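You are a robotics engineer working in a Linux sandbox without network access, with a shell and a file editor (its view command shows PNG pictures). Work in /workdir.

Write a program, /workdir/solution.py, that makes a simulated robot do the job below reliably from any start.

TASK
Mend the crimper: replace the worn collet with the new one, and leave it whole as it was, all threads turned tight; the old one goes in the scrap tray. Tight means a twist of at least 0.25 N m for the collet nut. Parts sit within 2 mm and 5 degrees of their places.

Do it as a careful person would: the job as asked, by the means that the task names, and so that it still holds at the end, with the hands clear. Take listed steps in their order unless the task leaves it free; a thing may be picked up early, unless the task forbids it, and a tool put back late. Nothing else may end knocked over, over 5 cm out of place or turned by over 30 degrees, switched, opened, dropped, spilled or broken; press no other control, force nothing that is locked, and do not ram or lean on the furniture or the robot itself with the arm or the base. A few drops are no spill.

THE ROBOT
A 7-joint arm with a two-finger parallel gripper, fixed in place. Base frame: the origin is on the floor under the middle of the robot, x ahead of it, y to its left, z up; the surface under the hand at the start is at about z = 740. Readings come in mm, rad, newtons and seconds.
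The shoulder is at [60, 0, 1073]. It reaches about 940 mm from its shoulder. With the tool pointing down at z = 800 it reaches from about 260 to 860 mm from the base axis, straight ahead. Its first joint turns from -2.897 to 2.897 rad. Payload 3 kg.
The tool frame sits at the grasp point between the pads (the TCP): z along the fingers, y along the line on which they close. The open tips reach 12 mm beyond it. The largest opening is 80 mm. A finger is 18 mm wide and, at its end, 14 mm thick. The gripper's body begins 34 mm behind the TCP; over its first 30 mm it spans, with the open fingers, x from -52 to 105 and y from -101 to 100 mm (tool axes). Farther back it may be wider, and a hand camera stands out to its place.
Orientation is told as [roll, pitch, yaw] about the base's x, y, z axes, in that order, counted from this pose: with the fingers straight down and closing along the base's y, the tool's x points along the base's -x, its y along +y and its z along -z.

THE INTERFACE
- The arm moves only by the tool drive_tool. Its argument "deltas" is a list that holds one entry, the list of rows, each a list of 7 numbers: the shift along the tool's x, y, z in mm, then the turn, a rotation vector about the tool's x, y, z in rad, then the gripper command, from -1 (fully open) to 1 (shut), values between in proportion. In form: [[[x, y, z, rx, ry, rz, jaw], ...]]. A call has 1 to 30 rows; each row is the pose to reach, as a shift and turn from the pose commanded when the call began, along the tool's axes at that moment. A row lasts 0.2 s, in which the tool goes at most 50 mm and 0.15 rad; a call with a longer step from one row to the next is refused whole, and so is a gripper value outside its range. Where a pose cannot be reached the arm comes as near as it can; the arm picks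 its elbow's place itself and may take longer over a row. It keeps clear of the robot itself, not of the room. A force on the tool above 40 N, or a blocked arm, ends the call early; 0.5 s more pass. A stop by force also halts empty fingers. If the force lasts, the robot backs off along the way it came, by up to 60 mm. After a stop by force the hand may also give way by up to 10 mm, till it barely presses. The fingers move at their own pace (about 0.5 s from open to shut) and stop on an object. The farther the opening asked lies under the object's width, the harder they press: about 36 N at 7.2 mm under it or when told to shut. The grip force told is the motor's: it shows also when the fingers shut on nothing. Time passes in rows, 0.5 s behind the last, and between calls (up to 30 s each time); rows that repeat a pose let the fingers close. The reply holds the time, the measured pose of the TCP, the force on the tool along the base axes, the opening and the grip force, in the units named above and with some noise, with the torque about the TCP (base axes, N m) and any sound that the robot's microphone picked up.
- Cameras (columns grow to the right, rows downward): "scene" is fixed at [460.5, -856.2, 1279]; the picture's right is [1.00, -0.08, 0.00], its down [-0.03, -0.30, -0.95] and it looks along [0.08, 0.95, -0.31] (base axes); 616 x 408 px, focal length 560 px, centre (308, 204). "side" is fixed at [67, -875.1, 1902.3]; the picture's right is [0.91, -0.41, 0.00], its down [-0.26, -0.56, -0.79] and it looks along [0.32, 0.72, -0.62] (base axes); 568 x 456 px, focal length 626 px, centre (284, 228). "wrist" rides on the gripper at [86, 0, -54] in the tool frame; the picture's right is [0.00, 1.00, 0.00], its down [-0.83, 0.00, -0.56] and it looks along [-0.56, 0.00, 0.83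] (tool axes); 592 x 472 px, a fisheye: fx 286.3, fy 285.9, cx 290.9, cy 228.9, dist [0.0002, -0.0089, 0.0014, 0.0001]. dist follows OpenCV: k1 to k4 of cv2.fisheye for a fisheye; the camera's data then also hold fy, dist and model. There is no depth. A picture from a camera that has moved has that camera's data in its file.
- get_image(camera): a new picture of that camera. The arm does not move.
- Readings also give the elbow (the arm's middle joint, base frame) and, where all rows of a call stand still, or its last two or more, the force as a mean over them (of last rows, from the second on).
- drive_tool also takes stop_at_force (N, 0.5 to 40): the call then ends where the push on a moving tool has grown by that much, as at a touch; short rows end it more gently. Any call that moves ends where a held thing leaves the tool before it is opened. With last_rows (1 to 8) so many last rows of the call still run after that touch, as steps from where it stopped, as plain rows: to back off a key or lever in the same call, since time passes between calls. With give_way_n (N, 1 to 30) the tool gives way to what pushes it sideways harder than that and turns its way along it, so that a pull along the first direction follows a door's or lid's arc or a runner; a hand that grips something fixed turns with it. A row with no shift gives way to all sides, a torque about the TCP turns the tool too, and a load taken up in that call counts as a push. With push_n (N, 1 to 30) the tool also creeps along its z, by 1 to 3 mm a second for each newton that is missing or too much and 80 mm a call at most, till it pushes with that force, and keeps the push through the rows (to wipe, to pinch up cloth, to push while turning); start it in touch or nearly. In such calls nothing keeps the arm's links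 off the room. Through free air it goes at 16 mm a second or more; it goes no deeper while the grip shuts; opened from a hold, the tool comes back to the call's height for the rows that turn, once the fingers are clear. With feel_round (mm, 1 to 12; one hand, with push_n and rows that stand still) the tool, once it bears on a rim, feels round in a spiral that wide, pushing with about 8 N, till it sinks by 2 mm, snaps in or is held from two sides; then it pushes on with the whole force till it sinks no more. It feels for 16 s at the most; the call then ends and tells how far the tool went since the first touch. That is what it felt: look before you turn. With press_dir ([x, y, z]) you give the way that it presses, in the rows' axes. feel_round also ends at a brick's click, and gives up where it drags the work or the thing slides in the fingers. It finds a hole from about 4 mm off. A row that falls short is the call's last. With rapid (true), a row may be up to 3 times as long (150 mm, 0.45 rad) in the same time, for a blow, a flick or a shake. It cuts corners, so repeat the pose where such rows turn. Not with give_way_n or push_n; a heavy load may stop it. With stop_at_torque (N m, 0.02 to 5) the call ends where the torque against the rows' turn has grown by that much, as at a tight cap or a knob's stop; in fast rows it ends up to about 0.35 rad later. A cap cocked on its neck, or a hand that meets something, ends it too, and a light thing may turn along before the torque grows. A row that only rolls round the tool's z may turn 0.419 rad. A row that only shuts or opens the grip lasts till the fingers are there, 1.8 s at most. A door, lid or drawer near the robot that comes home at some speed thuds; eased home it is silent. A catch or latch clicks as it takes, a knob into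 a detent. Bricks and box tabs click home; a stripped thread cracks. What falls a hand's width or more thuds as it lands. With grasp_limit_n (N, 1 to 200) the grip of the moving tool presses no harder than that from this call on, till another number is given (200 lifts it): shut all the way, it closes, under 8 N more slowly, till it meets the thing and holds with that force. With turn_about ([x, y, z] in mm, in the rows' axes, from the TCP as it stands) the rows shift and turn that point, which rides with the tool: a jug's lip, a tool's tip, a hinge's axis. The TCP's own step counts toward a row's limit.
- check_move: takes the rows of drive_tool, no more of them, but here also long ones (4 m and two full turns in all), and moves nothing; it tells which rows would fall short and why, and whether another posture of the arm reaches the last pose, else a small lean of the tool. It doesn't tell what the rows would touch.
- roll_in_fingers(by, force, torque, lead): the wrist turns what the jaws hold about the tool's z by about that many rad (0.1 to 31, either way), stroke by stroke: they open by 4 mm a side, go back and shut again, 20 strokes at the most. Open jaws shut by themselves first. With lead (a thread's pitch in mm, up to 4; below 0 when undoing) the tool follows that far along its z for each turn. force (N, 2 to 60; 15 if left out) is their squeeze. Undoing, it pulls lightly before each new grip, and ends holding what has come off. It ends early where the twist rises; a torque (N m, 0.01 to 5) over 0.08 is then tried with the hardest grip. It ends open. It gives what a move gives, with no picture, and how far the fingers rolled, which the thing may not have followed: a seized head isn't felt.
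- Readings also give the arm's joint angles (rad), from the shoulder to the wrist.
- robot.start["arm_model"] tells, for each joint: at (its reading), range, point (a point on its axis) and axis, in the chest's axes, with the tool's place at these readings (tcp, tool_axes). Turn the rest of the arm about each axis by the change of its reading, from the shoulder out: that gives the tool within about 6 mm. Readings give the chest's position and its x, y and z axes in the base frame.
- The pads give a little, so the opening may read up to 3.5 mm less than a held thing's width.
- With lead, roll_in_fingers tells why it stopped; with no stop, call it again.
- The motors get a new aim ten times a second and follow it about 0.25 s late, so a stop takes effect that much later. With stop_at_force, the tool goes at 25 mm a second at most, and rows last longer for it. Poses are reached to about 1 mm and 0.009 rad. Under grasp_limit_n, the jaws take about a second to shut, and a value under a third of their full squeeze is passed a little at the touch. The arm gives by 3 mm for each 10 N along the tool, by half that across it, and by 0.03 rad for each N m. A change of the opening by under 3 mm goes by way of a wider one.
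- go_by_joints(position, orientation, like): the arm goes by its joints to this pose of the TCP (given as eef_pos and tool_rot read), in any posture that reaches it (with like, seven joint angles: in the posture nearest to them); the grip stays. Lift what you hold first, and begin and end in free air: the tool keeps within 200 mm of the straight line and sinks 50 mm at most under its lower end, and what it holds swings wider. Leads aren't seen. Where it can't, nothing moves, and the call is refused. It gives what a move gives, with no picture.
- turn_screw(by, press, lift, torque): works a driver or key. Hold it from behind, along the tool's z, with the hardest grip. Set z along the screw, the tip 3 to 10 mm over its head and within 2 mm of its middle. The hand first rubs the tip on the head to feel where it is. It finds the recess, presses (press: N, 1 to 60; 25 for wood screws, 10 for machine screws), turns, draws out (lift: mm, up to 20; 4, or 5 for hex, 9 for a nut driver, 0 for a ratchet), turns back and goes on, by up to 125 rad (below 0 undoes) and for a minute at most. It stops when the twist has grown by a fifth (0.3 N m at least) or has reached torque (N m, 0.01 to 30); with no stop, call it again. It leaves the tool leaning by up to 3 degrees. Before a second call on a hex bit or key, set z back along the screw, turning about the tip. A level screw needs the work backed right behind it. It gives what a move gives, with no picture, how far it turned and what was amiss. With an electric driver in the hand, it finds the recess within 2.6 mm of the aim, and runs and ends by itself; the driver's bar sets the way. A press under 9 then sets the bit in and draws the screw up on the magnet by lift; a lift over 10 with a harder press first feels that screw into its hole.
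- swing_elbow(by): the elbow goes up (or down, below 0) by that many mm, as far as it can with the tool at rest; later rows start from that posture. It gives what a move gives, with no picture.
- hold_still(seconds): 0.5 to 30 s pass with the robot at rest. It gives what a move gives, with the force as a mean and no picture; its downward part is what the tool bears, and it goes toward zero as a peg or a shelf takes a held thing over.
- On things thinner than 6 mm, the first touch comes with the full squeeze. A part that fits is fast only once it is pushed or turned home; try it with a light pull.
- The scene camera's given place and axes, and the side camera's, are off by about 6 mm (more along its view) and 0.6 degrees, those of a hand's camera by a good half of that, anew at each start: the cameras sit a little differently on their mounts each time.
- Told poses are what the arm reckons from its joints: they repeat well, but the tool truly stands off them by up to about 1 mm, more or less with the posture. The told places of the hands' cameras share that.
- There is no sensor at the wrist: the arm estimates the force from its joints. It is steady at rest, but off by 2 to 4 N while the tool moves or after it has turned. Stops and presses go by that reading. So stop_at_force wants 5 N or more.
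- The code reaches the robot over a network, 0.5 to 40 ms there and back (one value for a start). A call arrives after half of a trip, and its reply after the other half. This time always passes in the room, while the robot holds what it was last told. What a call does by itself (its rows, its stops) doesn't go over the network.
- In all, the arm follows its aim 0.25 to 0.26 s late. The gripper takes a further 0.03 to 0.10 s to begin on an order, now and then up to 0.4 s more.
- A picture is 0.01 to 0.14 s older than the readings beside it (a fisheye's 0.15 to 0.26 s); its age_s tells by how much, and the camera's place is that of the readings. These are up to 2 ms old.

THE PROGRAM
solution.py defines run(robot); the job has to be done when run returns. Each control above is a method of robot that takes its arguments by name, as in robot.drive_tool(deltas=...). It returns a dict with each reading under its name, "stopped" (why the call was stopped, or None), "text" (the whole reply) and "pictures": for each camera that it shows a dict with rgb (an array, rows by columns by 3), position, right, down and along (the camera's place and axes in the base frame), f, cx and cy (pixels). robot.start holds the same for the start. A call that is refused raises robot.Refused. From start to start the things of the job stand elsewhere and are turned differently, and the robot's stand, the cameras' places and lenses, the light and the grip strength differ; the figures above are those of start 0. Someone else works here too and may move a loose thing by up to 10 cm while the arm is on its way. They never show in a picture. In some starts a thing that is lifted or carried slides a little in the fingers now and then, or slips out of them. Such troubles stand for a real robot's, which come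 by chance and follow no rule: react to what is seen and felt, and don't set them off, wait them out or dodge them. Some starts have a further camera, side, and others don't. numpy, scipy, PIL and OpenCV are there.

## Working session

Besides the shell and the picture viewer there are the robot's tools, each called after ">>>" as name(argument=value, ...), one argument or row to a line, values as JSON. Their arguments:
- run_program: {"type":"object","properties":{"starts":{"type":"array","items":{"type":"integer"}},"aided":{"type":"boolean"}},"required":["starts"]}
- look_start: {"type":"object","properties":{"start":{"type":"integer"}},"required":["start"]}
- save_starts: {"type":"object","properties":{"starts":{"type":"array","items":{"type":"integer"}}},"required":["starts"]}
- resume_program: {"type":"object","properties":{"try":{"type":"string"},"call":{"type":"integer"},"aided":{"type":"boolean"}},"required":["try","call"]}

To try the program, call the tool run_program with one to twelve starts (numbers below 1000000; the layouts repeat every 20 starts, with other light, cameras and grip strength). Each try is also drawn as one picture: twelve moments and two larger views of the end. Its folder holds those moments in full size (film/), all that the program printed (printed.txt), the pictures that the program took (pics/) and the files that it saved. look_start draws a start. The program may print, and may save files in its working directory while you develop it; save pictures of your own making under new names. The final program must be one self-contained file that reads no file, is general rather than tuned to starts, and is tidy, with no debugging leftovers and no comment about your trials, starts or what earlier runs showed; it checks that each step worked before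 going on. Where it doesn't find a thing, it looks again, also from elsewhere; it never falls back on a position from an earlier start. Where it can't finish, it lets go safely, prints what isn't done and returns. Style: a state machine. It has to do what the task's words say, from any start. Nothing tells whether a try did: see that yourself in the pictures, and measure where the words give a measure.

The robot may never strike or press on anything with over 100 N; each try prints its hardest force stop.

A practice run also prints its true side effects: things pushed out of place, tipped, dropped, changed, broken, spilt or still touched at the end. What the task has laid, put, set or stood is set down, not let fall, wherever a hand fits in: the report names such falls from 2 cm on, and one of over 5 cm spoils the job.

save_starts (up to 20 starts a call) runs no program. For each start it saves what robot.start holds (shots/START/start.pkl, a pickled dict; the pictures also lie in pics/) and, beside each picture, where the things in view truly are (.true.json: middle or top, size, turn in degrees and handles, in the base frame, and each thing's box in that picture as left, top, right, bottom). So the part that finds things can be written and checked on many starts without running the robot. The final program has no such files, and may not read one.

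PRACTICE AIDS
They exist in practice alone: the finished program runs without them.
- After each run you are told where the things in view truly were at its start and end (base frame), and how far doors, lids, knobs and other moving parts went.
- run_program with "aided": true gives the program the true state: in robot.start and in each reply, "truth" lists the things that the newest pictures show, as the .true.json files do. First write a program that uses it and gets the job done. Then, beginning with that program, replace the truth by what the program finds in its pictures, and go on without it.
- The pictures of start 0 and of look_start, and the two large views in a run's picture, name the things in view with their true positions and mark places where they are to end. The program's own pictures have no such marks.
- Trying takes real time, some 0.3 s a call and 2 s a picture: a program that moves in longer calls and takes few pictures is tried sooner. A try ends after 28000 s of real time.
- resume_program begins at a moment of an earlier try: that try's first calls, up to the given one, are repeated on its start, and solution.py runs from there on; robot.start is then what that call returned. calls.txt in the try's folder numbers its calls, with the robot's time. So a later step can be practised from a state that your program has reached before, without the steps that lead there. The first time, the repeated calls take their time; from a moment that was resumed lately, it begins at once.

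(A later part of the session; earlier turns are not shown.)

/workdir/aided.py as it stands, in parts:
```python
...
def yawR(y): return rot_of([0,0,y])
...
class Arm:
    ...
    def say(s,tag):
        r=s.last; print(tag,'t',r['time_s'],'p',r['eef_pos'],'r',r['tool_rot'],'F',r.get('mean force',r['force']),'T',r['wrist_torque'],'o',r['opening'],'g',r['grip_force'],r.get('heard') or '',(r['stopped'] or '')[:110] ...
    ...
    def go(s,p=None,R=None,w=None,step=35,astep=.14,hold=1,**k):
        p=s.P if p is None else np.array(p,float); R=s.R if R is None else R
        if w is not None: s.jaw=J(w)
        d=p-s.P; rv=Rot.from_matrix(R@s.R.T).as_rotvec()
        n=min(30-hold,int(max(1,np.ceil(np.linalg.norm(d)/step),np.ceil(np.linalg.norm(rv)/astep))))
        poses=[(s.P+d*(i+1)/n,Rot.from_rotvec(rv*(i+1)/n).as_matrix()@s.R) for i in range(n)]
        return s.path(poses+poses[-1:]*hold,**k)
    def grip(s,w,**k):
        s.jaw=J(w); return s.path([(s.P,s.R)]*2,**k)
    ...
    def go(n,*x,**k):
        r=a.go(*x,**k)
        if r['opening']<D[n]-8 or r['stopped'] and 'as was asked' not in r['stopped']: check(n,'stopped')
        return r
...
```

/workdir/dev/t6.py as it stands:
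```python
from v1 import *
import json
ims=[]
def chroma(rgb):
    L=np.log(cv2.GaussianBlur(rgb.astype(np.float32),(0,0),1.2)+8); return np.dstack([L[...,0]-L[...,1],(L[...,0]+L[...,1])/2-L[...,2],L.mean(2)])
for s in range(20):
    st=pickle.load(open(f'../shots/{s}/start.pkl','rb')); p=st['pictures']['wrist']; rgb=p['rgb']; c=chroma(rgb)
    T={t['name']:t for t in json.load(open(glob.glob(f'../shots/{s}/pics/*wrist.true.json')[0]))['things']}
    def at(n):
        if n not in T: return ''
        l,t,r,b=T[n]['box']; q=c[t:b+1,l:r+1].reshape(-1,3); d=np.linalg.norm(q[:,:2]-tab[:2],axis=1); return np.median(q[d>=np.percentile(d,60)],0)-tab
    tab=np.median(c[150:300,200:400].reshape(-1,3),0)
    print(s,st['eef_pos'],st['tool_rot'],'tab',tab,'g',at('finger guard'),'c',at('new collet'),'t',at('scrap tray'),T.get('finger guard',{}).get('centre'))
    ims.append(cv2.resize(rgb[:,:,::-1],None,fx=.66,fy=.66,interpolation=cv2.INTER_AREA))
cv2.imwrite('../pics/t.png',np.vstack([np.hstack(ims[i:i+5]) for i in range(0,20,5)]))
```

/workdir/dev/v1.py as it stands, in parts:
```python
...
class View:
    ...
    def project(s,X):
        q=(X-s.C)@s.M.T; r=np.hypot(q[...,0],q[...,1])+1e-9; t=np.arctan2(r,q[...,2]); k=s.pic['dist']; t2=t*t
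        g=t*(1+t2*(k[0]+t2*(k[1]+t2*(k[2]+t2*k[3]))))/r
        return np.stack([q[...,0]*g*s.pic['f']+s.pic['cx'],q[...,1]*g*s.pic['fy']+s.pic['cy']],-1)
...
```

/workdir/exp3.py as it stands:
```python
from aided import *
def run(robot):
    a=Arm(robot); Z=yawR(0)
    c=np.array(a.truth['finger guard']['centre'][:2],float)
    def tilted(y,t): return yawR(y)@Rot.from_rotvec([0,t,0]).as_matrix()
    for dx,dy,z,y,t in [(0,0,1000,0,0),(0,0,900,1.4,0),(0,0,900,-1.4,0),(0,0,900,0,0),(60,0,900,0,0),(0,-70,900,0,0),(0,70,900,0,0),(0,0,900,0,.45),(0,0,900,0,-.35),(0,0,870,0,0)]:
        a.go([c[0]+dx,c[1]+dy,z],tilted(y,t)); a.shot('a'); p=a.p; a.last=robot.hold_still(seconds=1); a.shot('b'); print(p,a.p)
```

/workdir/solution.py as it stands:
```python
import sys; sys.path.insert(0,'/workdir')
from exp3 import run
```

View /workdir/pics/t.png

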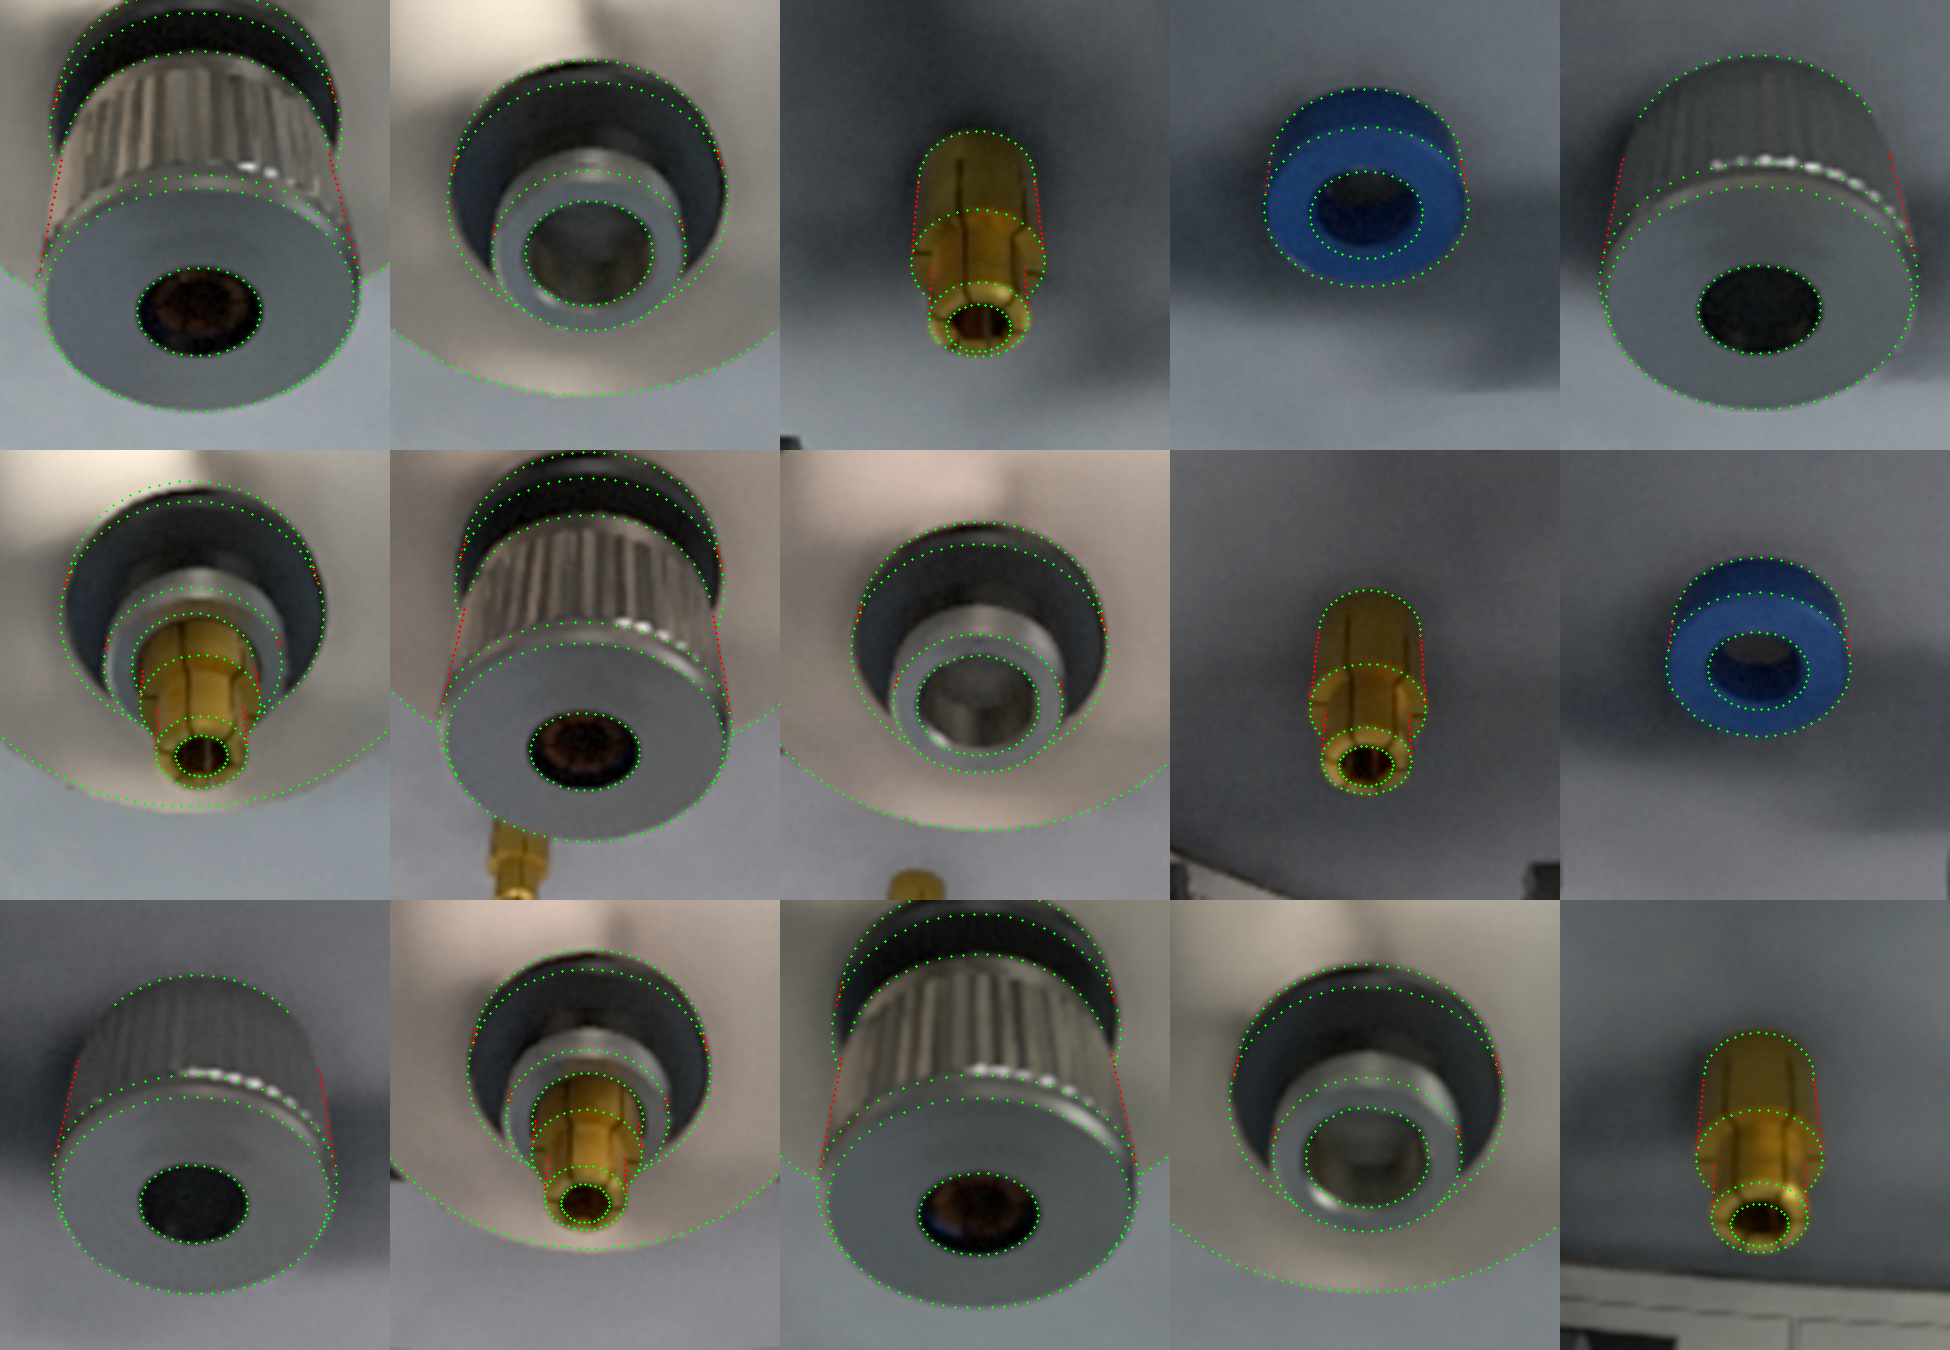

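```bash
cd /workdir/dev; sed -i "s/if n not in T: return ''/if 'box' not in T.get(n,{}): return ''/" t6.py; python3 t6.py
```

```text
0 [406.6, 377.8, 1024.4] [0.0, 0.0, 0.0] tab [-0.06 -0.05  4.92] g [ 0.19  1.03 -0.41] c [ 0.29  1.1  -0.81] t [ 1.34  0.82 -0.54] [610.0, 320.0, 819.0]
1 [210.9, 449.5, 1097.4] [0.0, 0.0, 0.0] tab [-0.07 -0.08  4.82] g [ 0.18  0.98 -0.28] c [ 0.23  0.75 -0.32] t  [510.0, 270.0, 819.0]
2 [372.6, 405.1, 1108.9] [0.0, 0.0, 0.0] tab [-0.07 -0.06  4.82] g [ 0.2   1.04 -0.23] c [ 0.28  0.89 -0.62] t  [560.0, 370.0, 819.0]
3 [364.8, 309.8, 1038.7] [0.002, 0.0, 0.0] tab [ 0.   -0.04  4.92] g [ 0.18  1.05 -0.36] c  t  [610.0, 320.0, 819.0]
4 [289.6, 388.6, 1119.9] [-0.002, 0.0, 0.0] tab [-0.09 -0.12  4.33] g [0.19 0.98 0.38] c [0.23 0.71 0.18] t  [510.0, 170.0, 819.0]
5 [422.7, -113.6, 1113.9] [0.0, -0.002, -0.002] tab [-0.07 -0.07  4.79] g [ 0.19  1.03 -0.38] c [ 0.27  0.99 -0.71] t  [660.0, 170.0, 819.0]
6 [317.2, 426.1, 1106.1] [0.0, 0.0, 0.0] tab [-0.11 -0.19  4.7 ] g [ 0.21  1.06 -0.07] c [ 0.3   1.09 -0.02] t [ 1.18  0.68 -0.48] [510.0, 320.0, 819.0]
7 [401.0, 390.8, 1027.0] [-0.002, -0.002, -0.004] tab [0.   0.05 4.75] g [0.11 0.85 0.06] c [ 0.2   0.98 -0.64] t [ 1.1   0.55 -0.59] [460.0, 370.0, 819.0]
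8 [383.2, -60.7, 1114.0] [0.0, 0.0, 0.0] tab [-0.    0.02  5.  ] g [ 0.19  0.99 -0.55] c [ 0.27  1.03 -0.61] t  [510.0, 170.0, 819.0]
9 [535.8, -14.4, 1042.8] [0.0, 0.002, -0.002] tab [-0.07 -0.07  5.03] g [ 0.19  0.98 -0.49] c [ 0.25  1.01 -0.66] t  [610.0, 370.0, 819.0]
10 [482.9, 71.9, 1074.7] [0.002, 0.003, -0.005] tab [-0.08 -0.11  4.91] g [0.19 0.98 0.21] c [ 0.3   1.08 -0.49] t  [560.0, 220.0, 819.0]
11 [320.3, 432.4, 1040.3] [0.0, 0.0, 0.0] tab [-0.06 -0.07  4.39] g [0.21 1.06 0.1 ] c [0.23 1.   0.22] t [ 1.19  0.7  -0.11] [510.0, 220.0, 819.0]
12 [467.4, 127.6, 1030.2] [0.0, 0.002, 0.0] tab [-0.03 -0.03  5.16] g [ 0.19  0.98 -0.54] c [ 0.27  1.05 -0.71] t  [610.0, 270.0, 819.0]
13 [352.6, 369.2, 1114.2] [0.0, 0.0, 0.0] tab [-0.12 -0.17  4.8 ] g [0.2  1.02 0.06] c [ 0.27  0.98 -0.47] t [ 1.17  0.67 -0.45] [510.0, 270.0, 819.0]
14 [514.5, 215.3, 1123.7] [0.0, -0.002, 0.002] tab [-0.04  0.    4.74] g [0.13 0.86 0.05] c [ 0.27  0.97 -0.53] t  [510.0, 320.0, 819.0]
15 [405.3, 362.3, 1048.7] [0.0, 0.0, 0.0] tab [-0.08 -0.08  4.75] g [ 0.2   1.03 -0.18] c  t [ 1.16  0.68 -0.4 ] [610.0, 170.0, 819.0]
16 [521.4, 44.7, 1120.0] [0.0, 0.0, 0.0] tab [ 0.02 -0.    4.72] g [0.17 0.97 0.14] c [ 0.3   1.1  -0.69] t  [560.0, 220.0, 819.0]
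17 [536.5, -122.2, 1106.8] [0.0, 0.0, 0.0] tab [-0.09 -0.13  4.96] g [ 0.2   0.95 -0.43] c [ 0.19  0.67 -0.48] t  [560.0, 270.0, 819.0]
18 [212.7, 513.9, 1131.4] [0.0, 0.0, 0.0] tab [-0.06 -0.01  4.05] g [0.23 0.75 0.28] c [0.27 0.72 0.21] t  [610.0, 220.0, 819.0]
19 [376.4, 115.6, 1105.3] [0.0, -0.002, 0.0] tab [-0.11 -0.17  4.78] g [0.19 0.94 0.17] c [ 0.31  1.04 -0.55] t  [510.0, 170.0, 819.0]
```

View /workdir/pics/t.png

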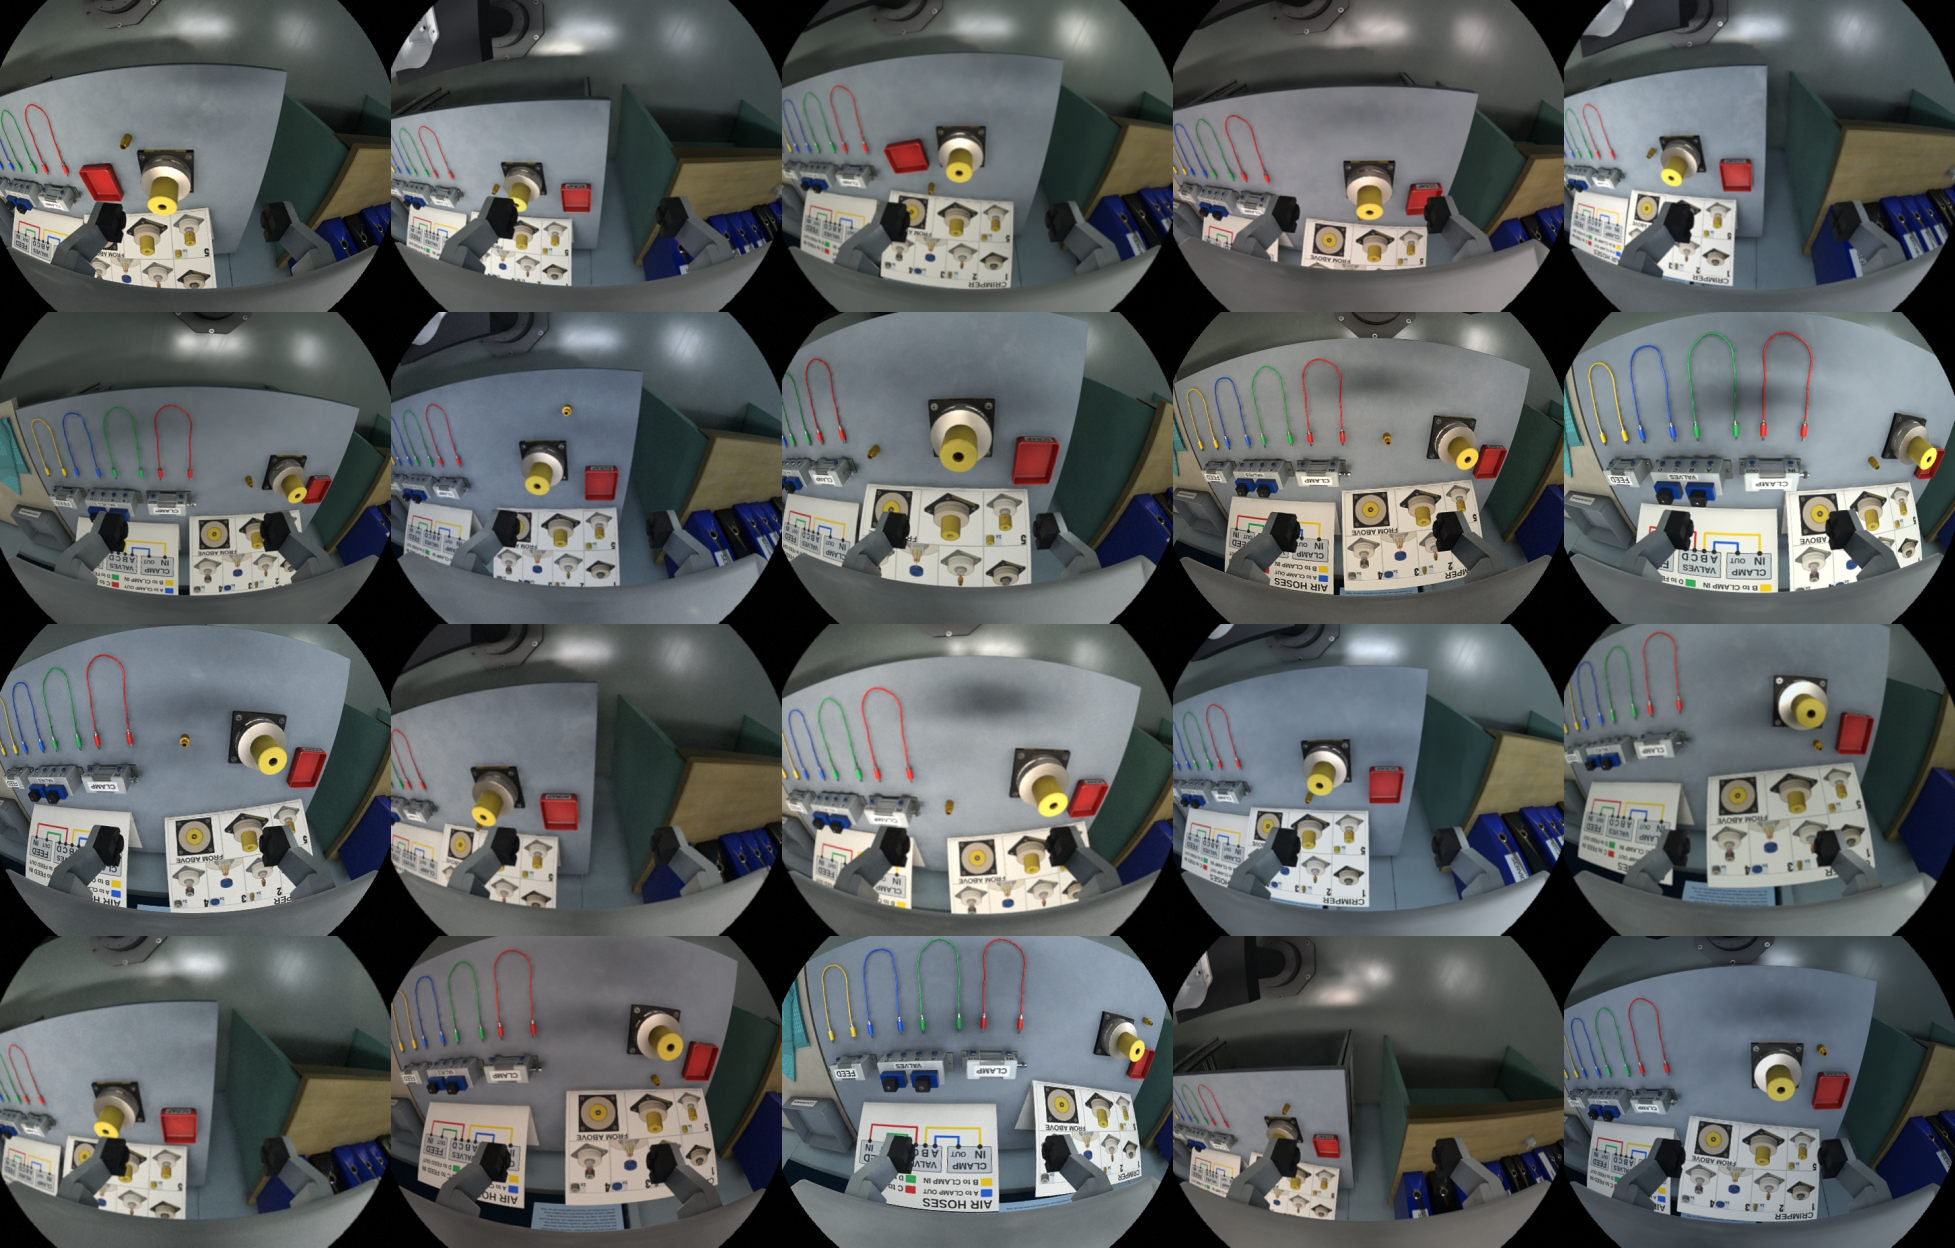

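```bash
cd /workdir; python3 - <<'E'
import json,glob
seen={}
for f in sorted(glob.glob('shots/*/pics/*.true.json')):
    T=json.load(open(f))['things']; g=[t for t in T if t['name']=='finger guard']
    for t in T:
        if t['name'] not in seen and g: seen[t['name']]=1; p=t.get('centre',t.get('top')); print(t['name'],[p[0]-g[0]['centre'][0],p[1]-g[0]['centre'][1],p[2]],t.get('size'),t.get('foot_top_z'))
E
cd dev; python3 - <<'E'
from v1 import *
def chroma(rgb):
    L=np.log(cv2.GaussianBlur(rgb.astype(np.float32),(0,0),1.2)+8); return np.dstack([L[...,0]-L[...,1],(L[...,0]+L[...,1])/2-L[...,2],L.mean(2)])
for R in ['012_start1','012_start3','012_start2']:
  for tag,n in [('near_worncollet','worn collet'),('left_worncollet','worn collet'),('lifted_worncollet','worn collet'),('left_thrustring','thrust ring'),('near_thrustring','thrust ring'),('left_colletnut','collet nut'),('near_nut','collet nut'),('near_newcollet','new collet')]:
    f=sorted(glob.glob(f'../runs/{R}/x_*_{tag}.png'))[0]; v=View(f); c=chroma(v.rgb)
    l,t,r,b=v.truth[n]['box']; w,h=r-l,b-t; q=c[t+h//5:b-h//5,l+w//4:r-w//4].reshape(-1,3)
    print(R,tag,*np.percentile(q,[10,50,90],axis=0))
E
```

```text
new collet [-93.0, -79.0, 759.0] [20.0, 20.0, 38.0] [740.0, 778.0]
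collet nut [0.0, 0.0, 824.0] [43.0, 43.0, 33.0] [808.0, 841.0]
finger guard [0.0, 0.0, 819.0] [59.0, 59.0, 58.0] [790.0, 848.0]
scrap [33.0, -175.0, 744.0] [84.0, 104.0] None
scrap tray [33.0, -175.0, 755.0] [90.0, 110.0, 30.0] [740.0, 770.0]
worn collet [0.0, 0.0, 820.0] [20.0, 20.0, 38.0] [801.0, 839.0]
red plug [-1.0, -288.0, 746.0] [13.0, 13.0, 46.0] [740.0, 753.0]
red air hose [-117.0, -330.0, 743.0] None None
green plug [-1.0, -428.0, 746.0] [13.0, 13.0, 46.0] [740.0, 753.0]
green air hose [-117.0, -470.0, 743.0] None None
leaflet [282.0, -19.0, 873.0] [420.0, 193.0, 265.0] [740.0, 1005.0]Traceback (most recent call last):
  File "<stdin>", line 7, in <module>
KeyError: 'box'
```

```bash
cd /workdir/dev; python3 - <<'E'
from v1 import *
def chroma(rgb):
    L=np.log(cv2.GaussianBlur(rgb.astype(np.float32),(0,0),1.2)+8); return np.dstack([L[...,0]-L[...,1],(L[...,0]+L[...,1])/2-L[...,2],L.mean(2)])
for R in ['012_start1','012_start3','012_start2']:
  for tag,n in [('near_worncollet','worn collet'),('left_worncollet','worn collet'),('lifted_worncollet','worn collet'),('left_thrustring','thrust ring'),('near_thrustring','thrust ring'),('left_colletnut','collet nut'),('near_nut','collet nut'),('near_newcollet','new collet')]:
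    f=sorted(glob.glob(f'../runs/{R}/x_*_{tag}.png'))[0]; v=View(f); c=chroma(v.rgb)
    if n not in v.truth: continue
    u,w=v.project(np.array(v.truth[n]['centre'])+v.R[:,0]*v.truth[n]['size'][0]*.4).astype(int); q=c[w-8:w+8,u-8:u+8].reshape(-1,3)
    print(R,tag,*np.percentile(q,[10,50,90],axis=0))
E
```

```text
012_start1 near_worncollet [0.41 0.44 2.57] [0.47 0.54 2.79] [0.51 0.62 2.95]
012_start1 left_worncollet [0.54 0.53 2.61] [0.67 0.6  2.74] [0.83 0.66 2.87]
012_start1 lifted_worncollet [0.36 0.32 2.39] [0.43 0.57 2.95] [0.48 0.67 3.04]
012_start1 left_thrustring [-0.68 -1.    3.51] [-0.64 -0.97  3.74] [-0.35 -0.62  3.8 ]
012_start1 near_thrustring [-0.72 -1.07  3.26] [-0.67 -1.02  3.52] [-0.47 -0.83  3.69]
012_start1 left_colletnut [-0.09 -0.07  3.81] [-0.05 -0.01  4.09] [-0.01  0.06  4.2 ]
012_start1 near_nut [-0.01  0.07  3.94] [0.02 0.1  4.07] [0.07 0.19 4.2 ]
012_start1 near_newcollet [0.3  1.14 3.11] [0.42 1.37 3.28] [0.46 1.62 3.39]
012_start3 near_worncollet [0.51 0.55 2.75] [0.56 0.61 2.85] [0.6  0.65 2.93]
012_start3 left_worncollet [0.63 0.61 2.69] [0.94 0.69 2.79] [1.08 0.77 2.87]
012_start3 lifted_worncollet [0.5  0.46 2.65] [0.55 0.65 2.89] [0.59 0.73 3.11]
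012_start3 left_thrustring [-0.6  -0.95  3.23] [-0.55 -0.92  3.77] [-0.49 -0.87  3.83]
012_start3 near_thrustring [-0.61 -0.98  3.73] [-0.53 -0.86  3.92] [-0.38 -0.69  4.19]
012_start3 left_colletnut [-0.01  0.    3.87] [0.01 0.01 3.91] [0.04 0.06 4.13]
012_start3 near_nut [0.06 0.11 3.74] [0.1  0.17 3.93] [0.11 0.2  4.14]
012_start3 near_newcollet [0.28 1.08 3.19] [0.42 1.28 3.3 ] [0.51 1.54 3.41]
012_start2 near_worncollet [0.38 0.37 2.58] [0.46 0.6  2.86] [0.5  0.71 3.03]
012_start2 left_worncollet [0.55 0.52 2.57] [0.98 0.61 2.68] [1.05 0.74 2.77]
012_start2 lifted_worncollet [0.48 0.59 2.83] [0.49 0.65 2.95] [0.52 0.71 3.03]
012_start2 left_thrustring [-0.64 -0.96  3.18] [-0.6  -0.91  3.51] [-0.51 -0.84  3.8 ]
012_start2 near_thrustring [-0.65 -0.96  3.7 ] [-0.51 -0.79  3.77] [-0.45 -0.73  4.01]
012_start2 left_colletnut [-0.08 -0.02  3.8 ] [-0.07 -0.01  3.85] [-0.06  0.01  3.89]
012_start2 near_nut [0.04 0.15 3.67] [0.05 0.18 3.89] [0.06 0.21 4.07]
012_start2 near_newcollet [0.22 1.04 3.3 ] [0.27 1.23 3.45] [0.42 1.77 3.54]
```

```bash
cd /workdir; cat > exp4.py <<'E'
from aided import *
def run(robot):
    a=Arm(robot); Z=yawR(0)
    m=robot.start['arm_model']; print({k:v for k,v in m.items() if k!='joints'})
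    if 'joints' in m:
        for j in m['joints']: print(j)
    c=np.array(a.truth['finger guard']['centre'][:2],float)
    a.go([c[0]-150,c[1],1000],Z); a.go([c[0]-150,c[1],900],Z)
    for y,t in [(0,.9),(3.0,1.4)]:
        R=yawR(y)@Rot.from_rotvec([0,t,0]).as_matrix(); print('x axis',R[:,0])
        rows=[[0,0,0,*map(float,Rot.from_matrix(a.R.T@yawR(y)).as_rotvec()),-1],[0,0,130,*map(float,Rot.from_matrix(a.R.T@R).as_rotvec()),-1]]
        r=robot.check_move(deltas=[rows]); print(r)
    a.grip(0); a.say('shut'); a.grip(80)
    try: a.go([1100,c[1],1150]); a.say('far'); print(a.last['text'][-400:])
    except robot.Refused as e: print('refused',e)
E
echo "import sys; sys.path.insert(0,'/workdir')
from exp4 import run" > solution.py
```

```text
(no output)
```

>>> run_program(
  starts=[1],
  aided=true,
)

```text
start 1: the program ran to its end; ended at 10 s after 7 calls; force stops 0; side effects: none; picture: runs/016_start1/film.png
truly, at the start (base frame, mm): new collet middle [549.0, 162.0, 759.0], turned -130.0 degrees; collet nut middle [510.0, 270.0, 824.0], turned -90.0 degrees; finger guard middle [510.0, 270.0, 819.0], turned -90.0 degrees; worn collet middle [510.0, 270.0, 820.0], turned -90.0 degrees; scrap top [580.0, 425.0, 744.0], turned -90.0 degrees
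truly, at the end (base frame, mm): new collet middle [549.0, 162.0, 759.0], turned -130.0 degrees; collet nut middle [510.0, 270.0, 824.0], turned -90.0 degrees; finger guard middle [510.0, 270.0, 819.0], turned -90.0 degrees; worn collet middle [510.0, 270.0, 820.0], turned -90.0 degrees; scrap top [580.0, 425.0, 744.0], turned -90.0 degrees; leaflet middle [806.0, 194.0, 873.0], turned -90.0 degrees; scrap tray middle [580.0, 425.0, 755.0], turned -90.0 degrees
70.0]}, {'name': 'red plug', 'centre': [509.0, -18.0, 746.0], 'size': [13.0, 13.0, 46.0], 'yaw': -90.0, 'tilt': 90, 'foot_top_z': [740.0, 753.0]}, {'name': 'red air hose', 'centre': [393.0, -60.0, 743.0], 'corners': [[488.0, -102.0, 746.0], [488.0, -18.0, 746.0], [332.0, -28.0, 742.0], [323.0, -88.0, 742.0]], 'top_z': 747.0}, {'name': 'red plug', 'centre': [509.0, -102.0, 746.0], 'size': [13.0, 13.0, 46.0], 'yaw': -90.0, 'tilt': 90, 'foot_top_z': [740.0, 753.0]}], 'pictures': {}}
x axis [ 0.17 -0.02  0.99]
{'stopped': None, 'text': 'every row is in reach', 'every row is in reach': '', 'truth': [{'name': 'new collet', 'centre': [549.0, 162.0, 759.0], 'size': [20.0, 20.0, 38.0], 'yaw': -130.0, 'tilt': 0, 'foot_top_z': [740.0, 778.0]}, {'name': 'collet nut', 'centre': [510.0, 270.0, 824.0], 'size': [43.0, 43.0, 33.0], 'yaw': -90.0, 'tilt': 0, 'foot_top_z': [808.0, 841.0]}, {'name': 'finger guard', 'centre': [510.0, 270.0, 819.0], 'size': [59.0, 59.0, 58.0], 'yaw': -90.0, 'tilt': 0, 'foot_top_z': [790.0, 848.0]}, {'name': 'worn collet', 'centre': [510.0, 270.0, 820.0], 'size': [20.0, 20.0, 38.0], 'yaw': -90.0, 'tilt': 0, 'foot_top_z': [801.0, 839.0]}, {'name': 'scrap', 'top': [580.0, 425.0, 744.0], 'size': [84.0, 104.0], 'yaw': -90.0}, {'name': 'scrap tray', 'centre': [580.0, 425.0, 755.0], 'size': [90.0, 110.0, 30.0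], 'yaw': -90.0, 'tilt': 0, 'foot_top_z': [740.0, 770.0]}, {'name': 'red plug', 'centre': [509.0, -18.0, 746.0], 'size': [13.0, 13.0, 46.0], 'yaw': -90.0, 'tilt': 90, 'foot_top_z': [740.0, 753.0]}, {'name': 'red air hose', 'centre': [393.0, -60.0, 743.0], 'corners': [[488.0, -102.0, 746.0], [488.0, -18.0, 746.0], [332.0, -28.0, 742.0], [323.0, -88.0, 742.0]], 'top_z': 747.0}, {'name': 'red plug', 'centre': [509.0, -102.0, 746.0], 'size': [13.0, 13.0, 46.0], 'yaw': -90.0, 'tilt': 90, 'foot_top_z': [740.0, 753.0]}], 'pictures': {}}
shut t 5.0 p [360.0, 269.6, 900.0] r [0.0, 0.0, 0.0] F [-0.9, 0.77, -0.17] T [0.23, -0.06, 0.02] o 0.0 g 33.2  
far t 9.9 p [796.5, 269.6, 1047.4] r [-0.004, -0.002, 0.0] F [-2.1, -1.5, -0.2] T [0.42, -0.26, 0.09] o 79.8 g 0.0  
g: 79.8
grip_force: 0.0
joint angles: [0.443, 1.065, -0.314, 0.482, 0.271, 1.614, 0.298]
elbow: [355.0, 111.0, 1157.9]
out of reach, approached as far as the arm can: row 14 (row 14: the arm is stretched; short by 15.0 mm and 0.0 rad)
joints allow a turn about the tool's z of: [1.745, -4.014]
chest position: [0.3, -0.1, 1073.0]
chest axes: [[1.0, -0.0001, 0.0], [0.0001, 1.0, 0.0], [0.0, 0.0, 1.0]]
```

```bash
cd /workdir; head -c 2200 runs/016_start1/printed.txt
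```

```text
{'at': [1.23814, -0.23911, 0.0082, 2.26648, 0.00209, 1.11439, 1.24529], 'range': [[-2.86234, 2.86234], [-1.72788, 1.72788], [-2.86234, 2.86234], [0.10472, 3.03687], [-2.86234, 2.86234], [-0.57596, 3.12414], [-3.64774, 2.07694]], 'point': [[60.0, 0.0, 0.0], [60.0, 0.0, 0.0], [35.6, -70.7, 307.0], [61.1, 5.3, 326.5], [182.8, 366.3, 231.2], [182.8, 366.3, 231.2], [211.0, 449.7, 124.2]], 'axis': [[0.0, 0.0, 1.0], [-0.9452, 0.3266, 0.0], [-0.0773, -0.2238, 0.9716], [-0.9477, 0.319, -0.0019], [0.2871, 0.8503, -0.441], [-0.9475, 0.3199, -0.0001], [0.0, -0.0003, -1.0]], 'slides': [False, False, False, False, False, False, False], 'tcp': [211.0, 449.6, 24.2], 'tool_axes': [[-1.0, 0.0001, 0.0], [0.0001, 1.0, -0.0003], [0.0, -0.0003, -1.0]]}
x axis [-0.62  0.    0.78]
{'stopped': None, 'text': 'every row is in reach', 'every row is in reach': '', 'truth': [{'name': 'new collet', 'centre': [549.0, 162.0, 759.0], 'size': [20.0, 20.0, 38.0], 'yaw': -130.0, 'tilt': 0, 'foot_top_z': [740.0, 778.0]}, {'name': 'collet nut', 'centre': [510.0, 270.0, 824.0], 'size': [43.0, 43.0, 33.0], 'yaw': -90.0, 'tilt': 0, 'foot_top_z': [808.0, 841.0]}, {'name': 'finger guard', 'centre': [510.0, 270.0, 819.0], 'size': [59.0, 59.0, 58.0], 'yaw': -90.0, 'tilt': 0, 'foot_top_z': [790.0, 848.0]}, {'name': 'worn collet', 'centre': [510.0, 270.0, 820.0], 'size': [20.0, 20.0, 38.0], 'yaw': -90.0, 'tilt': 0, 'foot_top_z': [801.0, 839.0]}, {'name': 'scrap', 'top': [580.0, 425.0, 744.0], 'size': [84.0, 104.0], 'yaw': -90.0}, {'name': 'scrap tray', 'centre': [580.0, 425.0, 755.0], 'size': [90.0, 110.0, 30.0], 'yaw': -90.0, 'tilt': 0, 'foot_top_z': [740.0, 770.0]}, {'name': 'red plug', 'centre': [509.0, -18.0, 746.0], 'size': [13.0, 13.0, 46.0], 'yaw': -90.0, 'tilt': 90, 'foot_top_z': [740.0, 753.0]},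 {'name': 'red air hose', 'centre': [393.0, -60.0, 743.0], 'corners': [[488.0, -102.0, 746.0], [488.0, -18.0, 746.0], [332.0, -28.0, 742.0], [323.0, -88.0, 742.0]], 'top_z': 747.0}, {'name': 'red plug', 'centre': [509.0, -102.0, 746.0], 'size': [13.0, 13.0, 46.0], 'yaw': -90.0, 'tilt': 90, 'foot_top_z': [740.0, 753.0]}], 'pictures': {}}
x axis [ 0.17 -0.02  0.99]
{'stopped': None, 'text': 'every row is in reac
```

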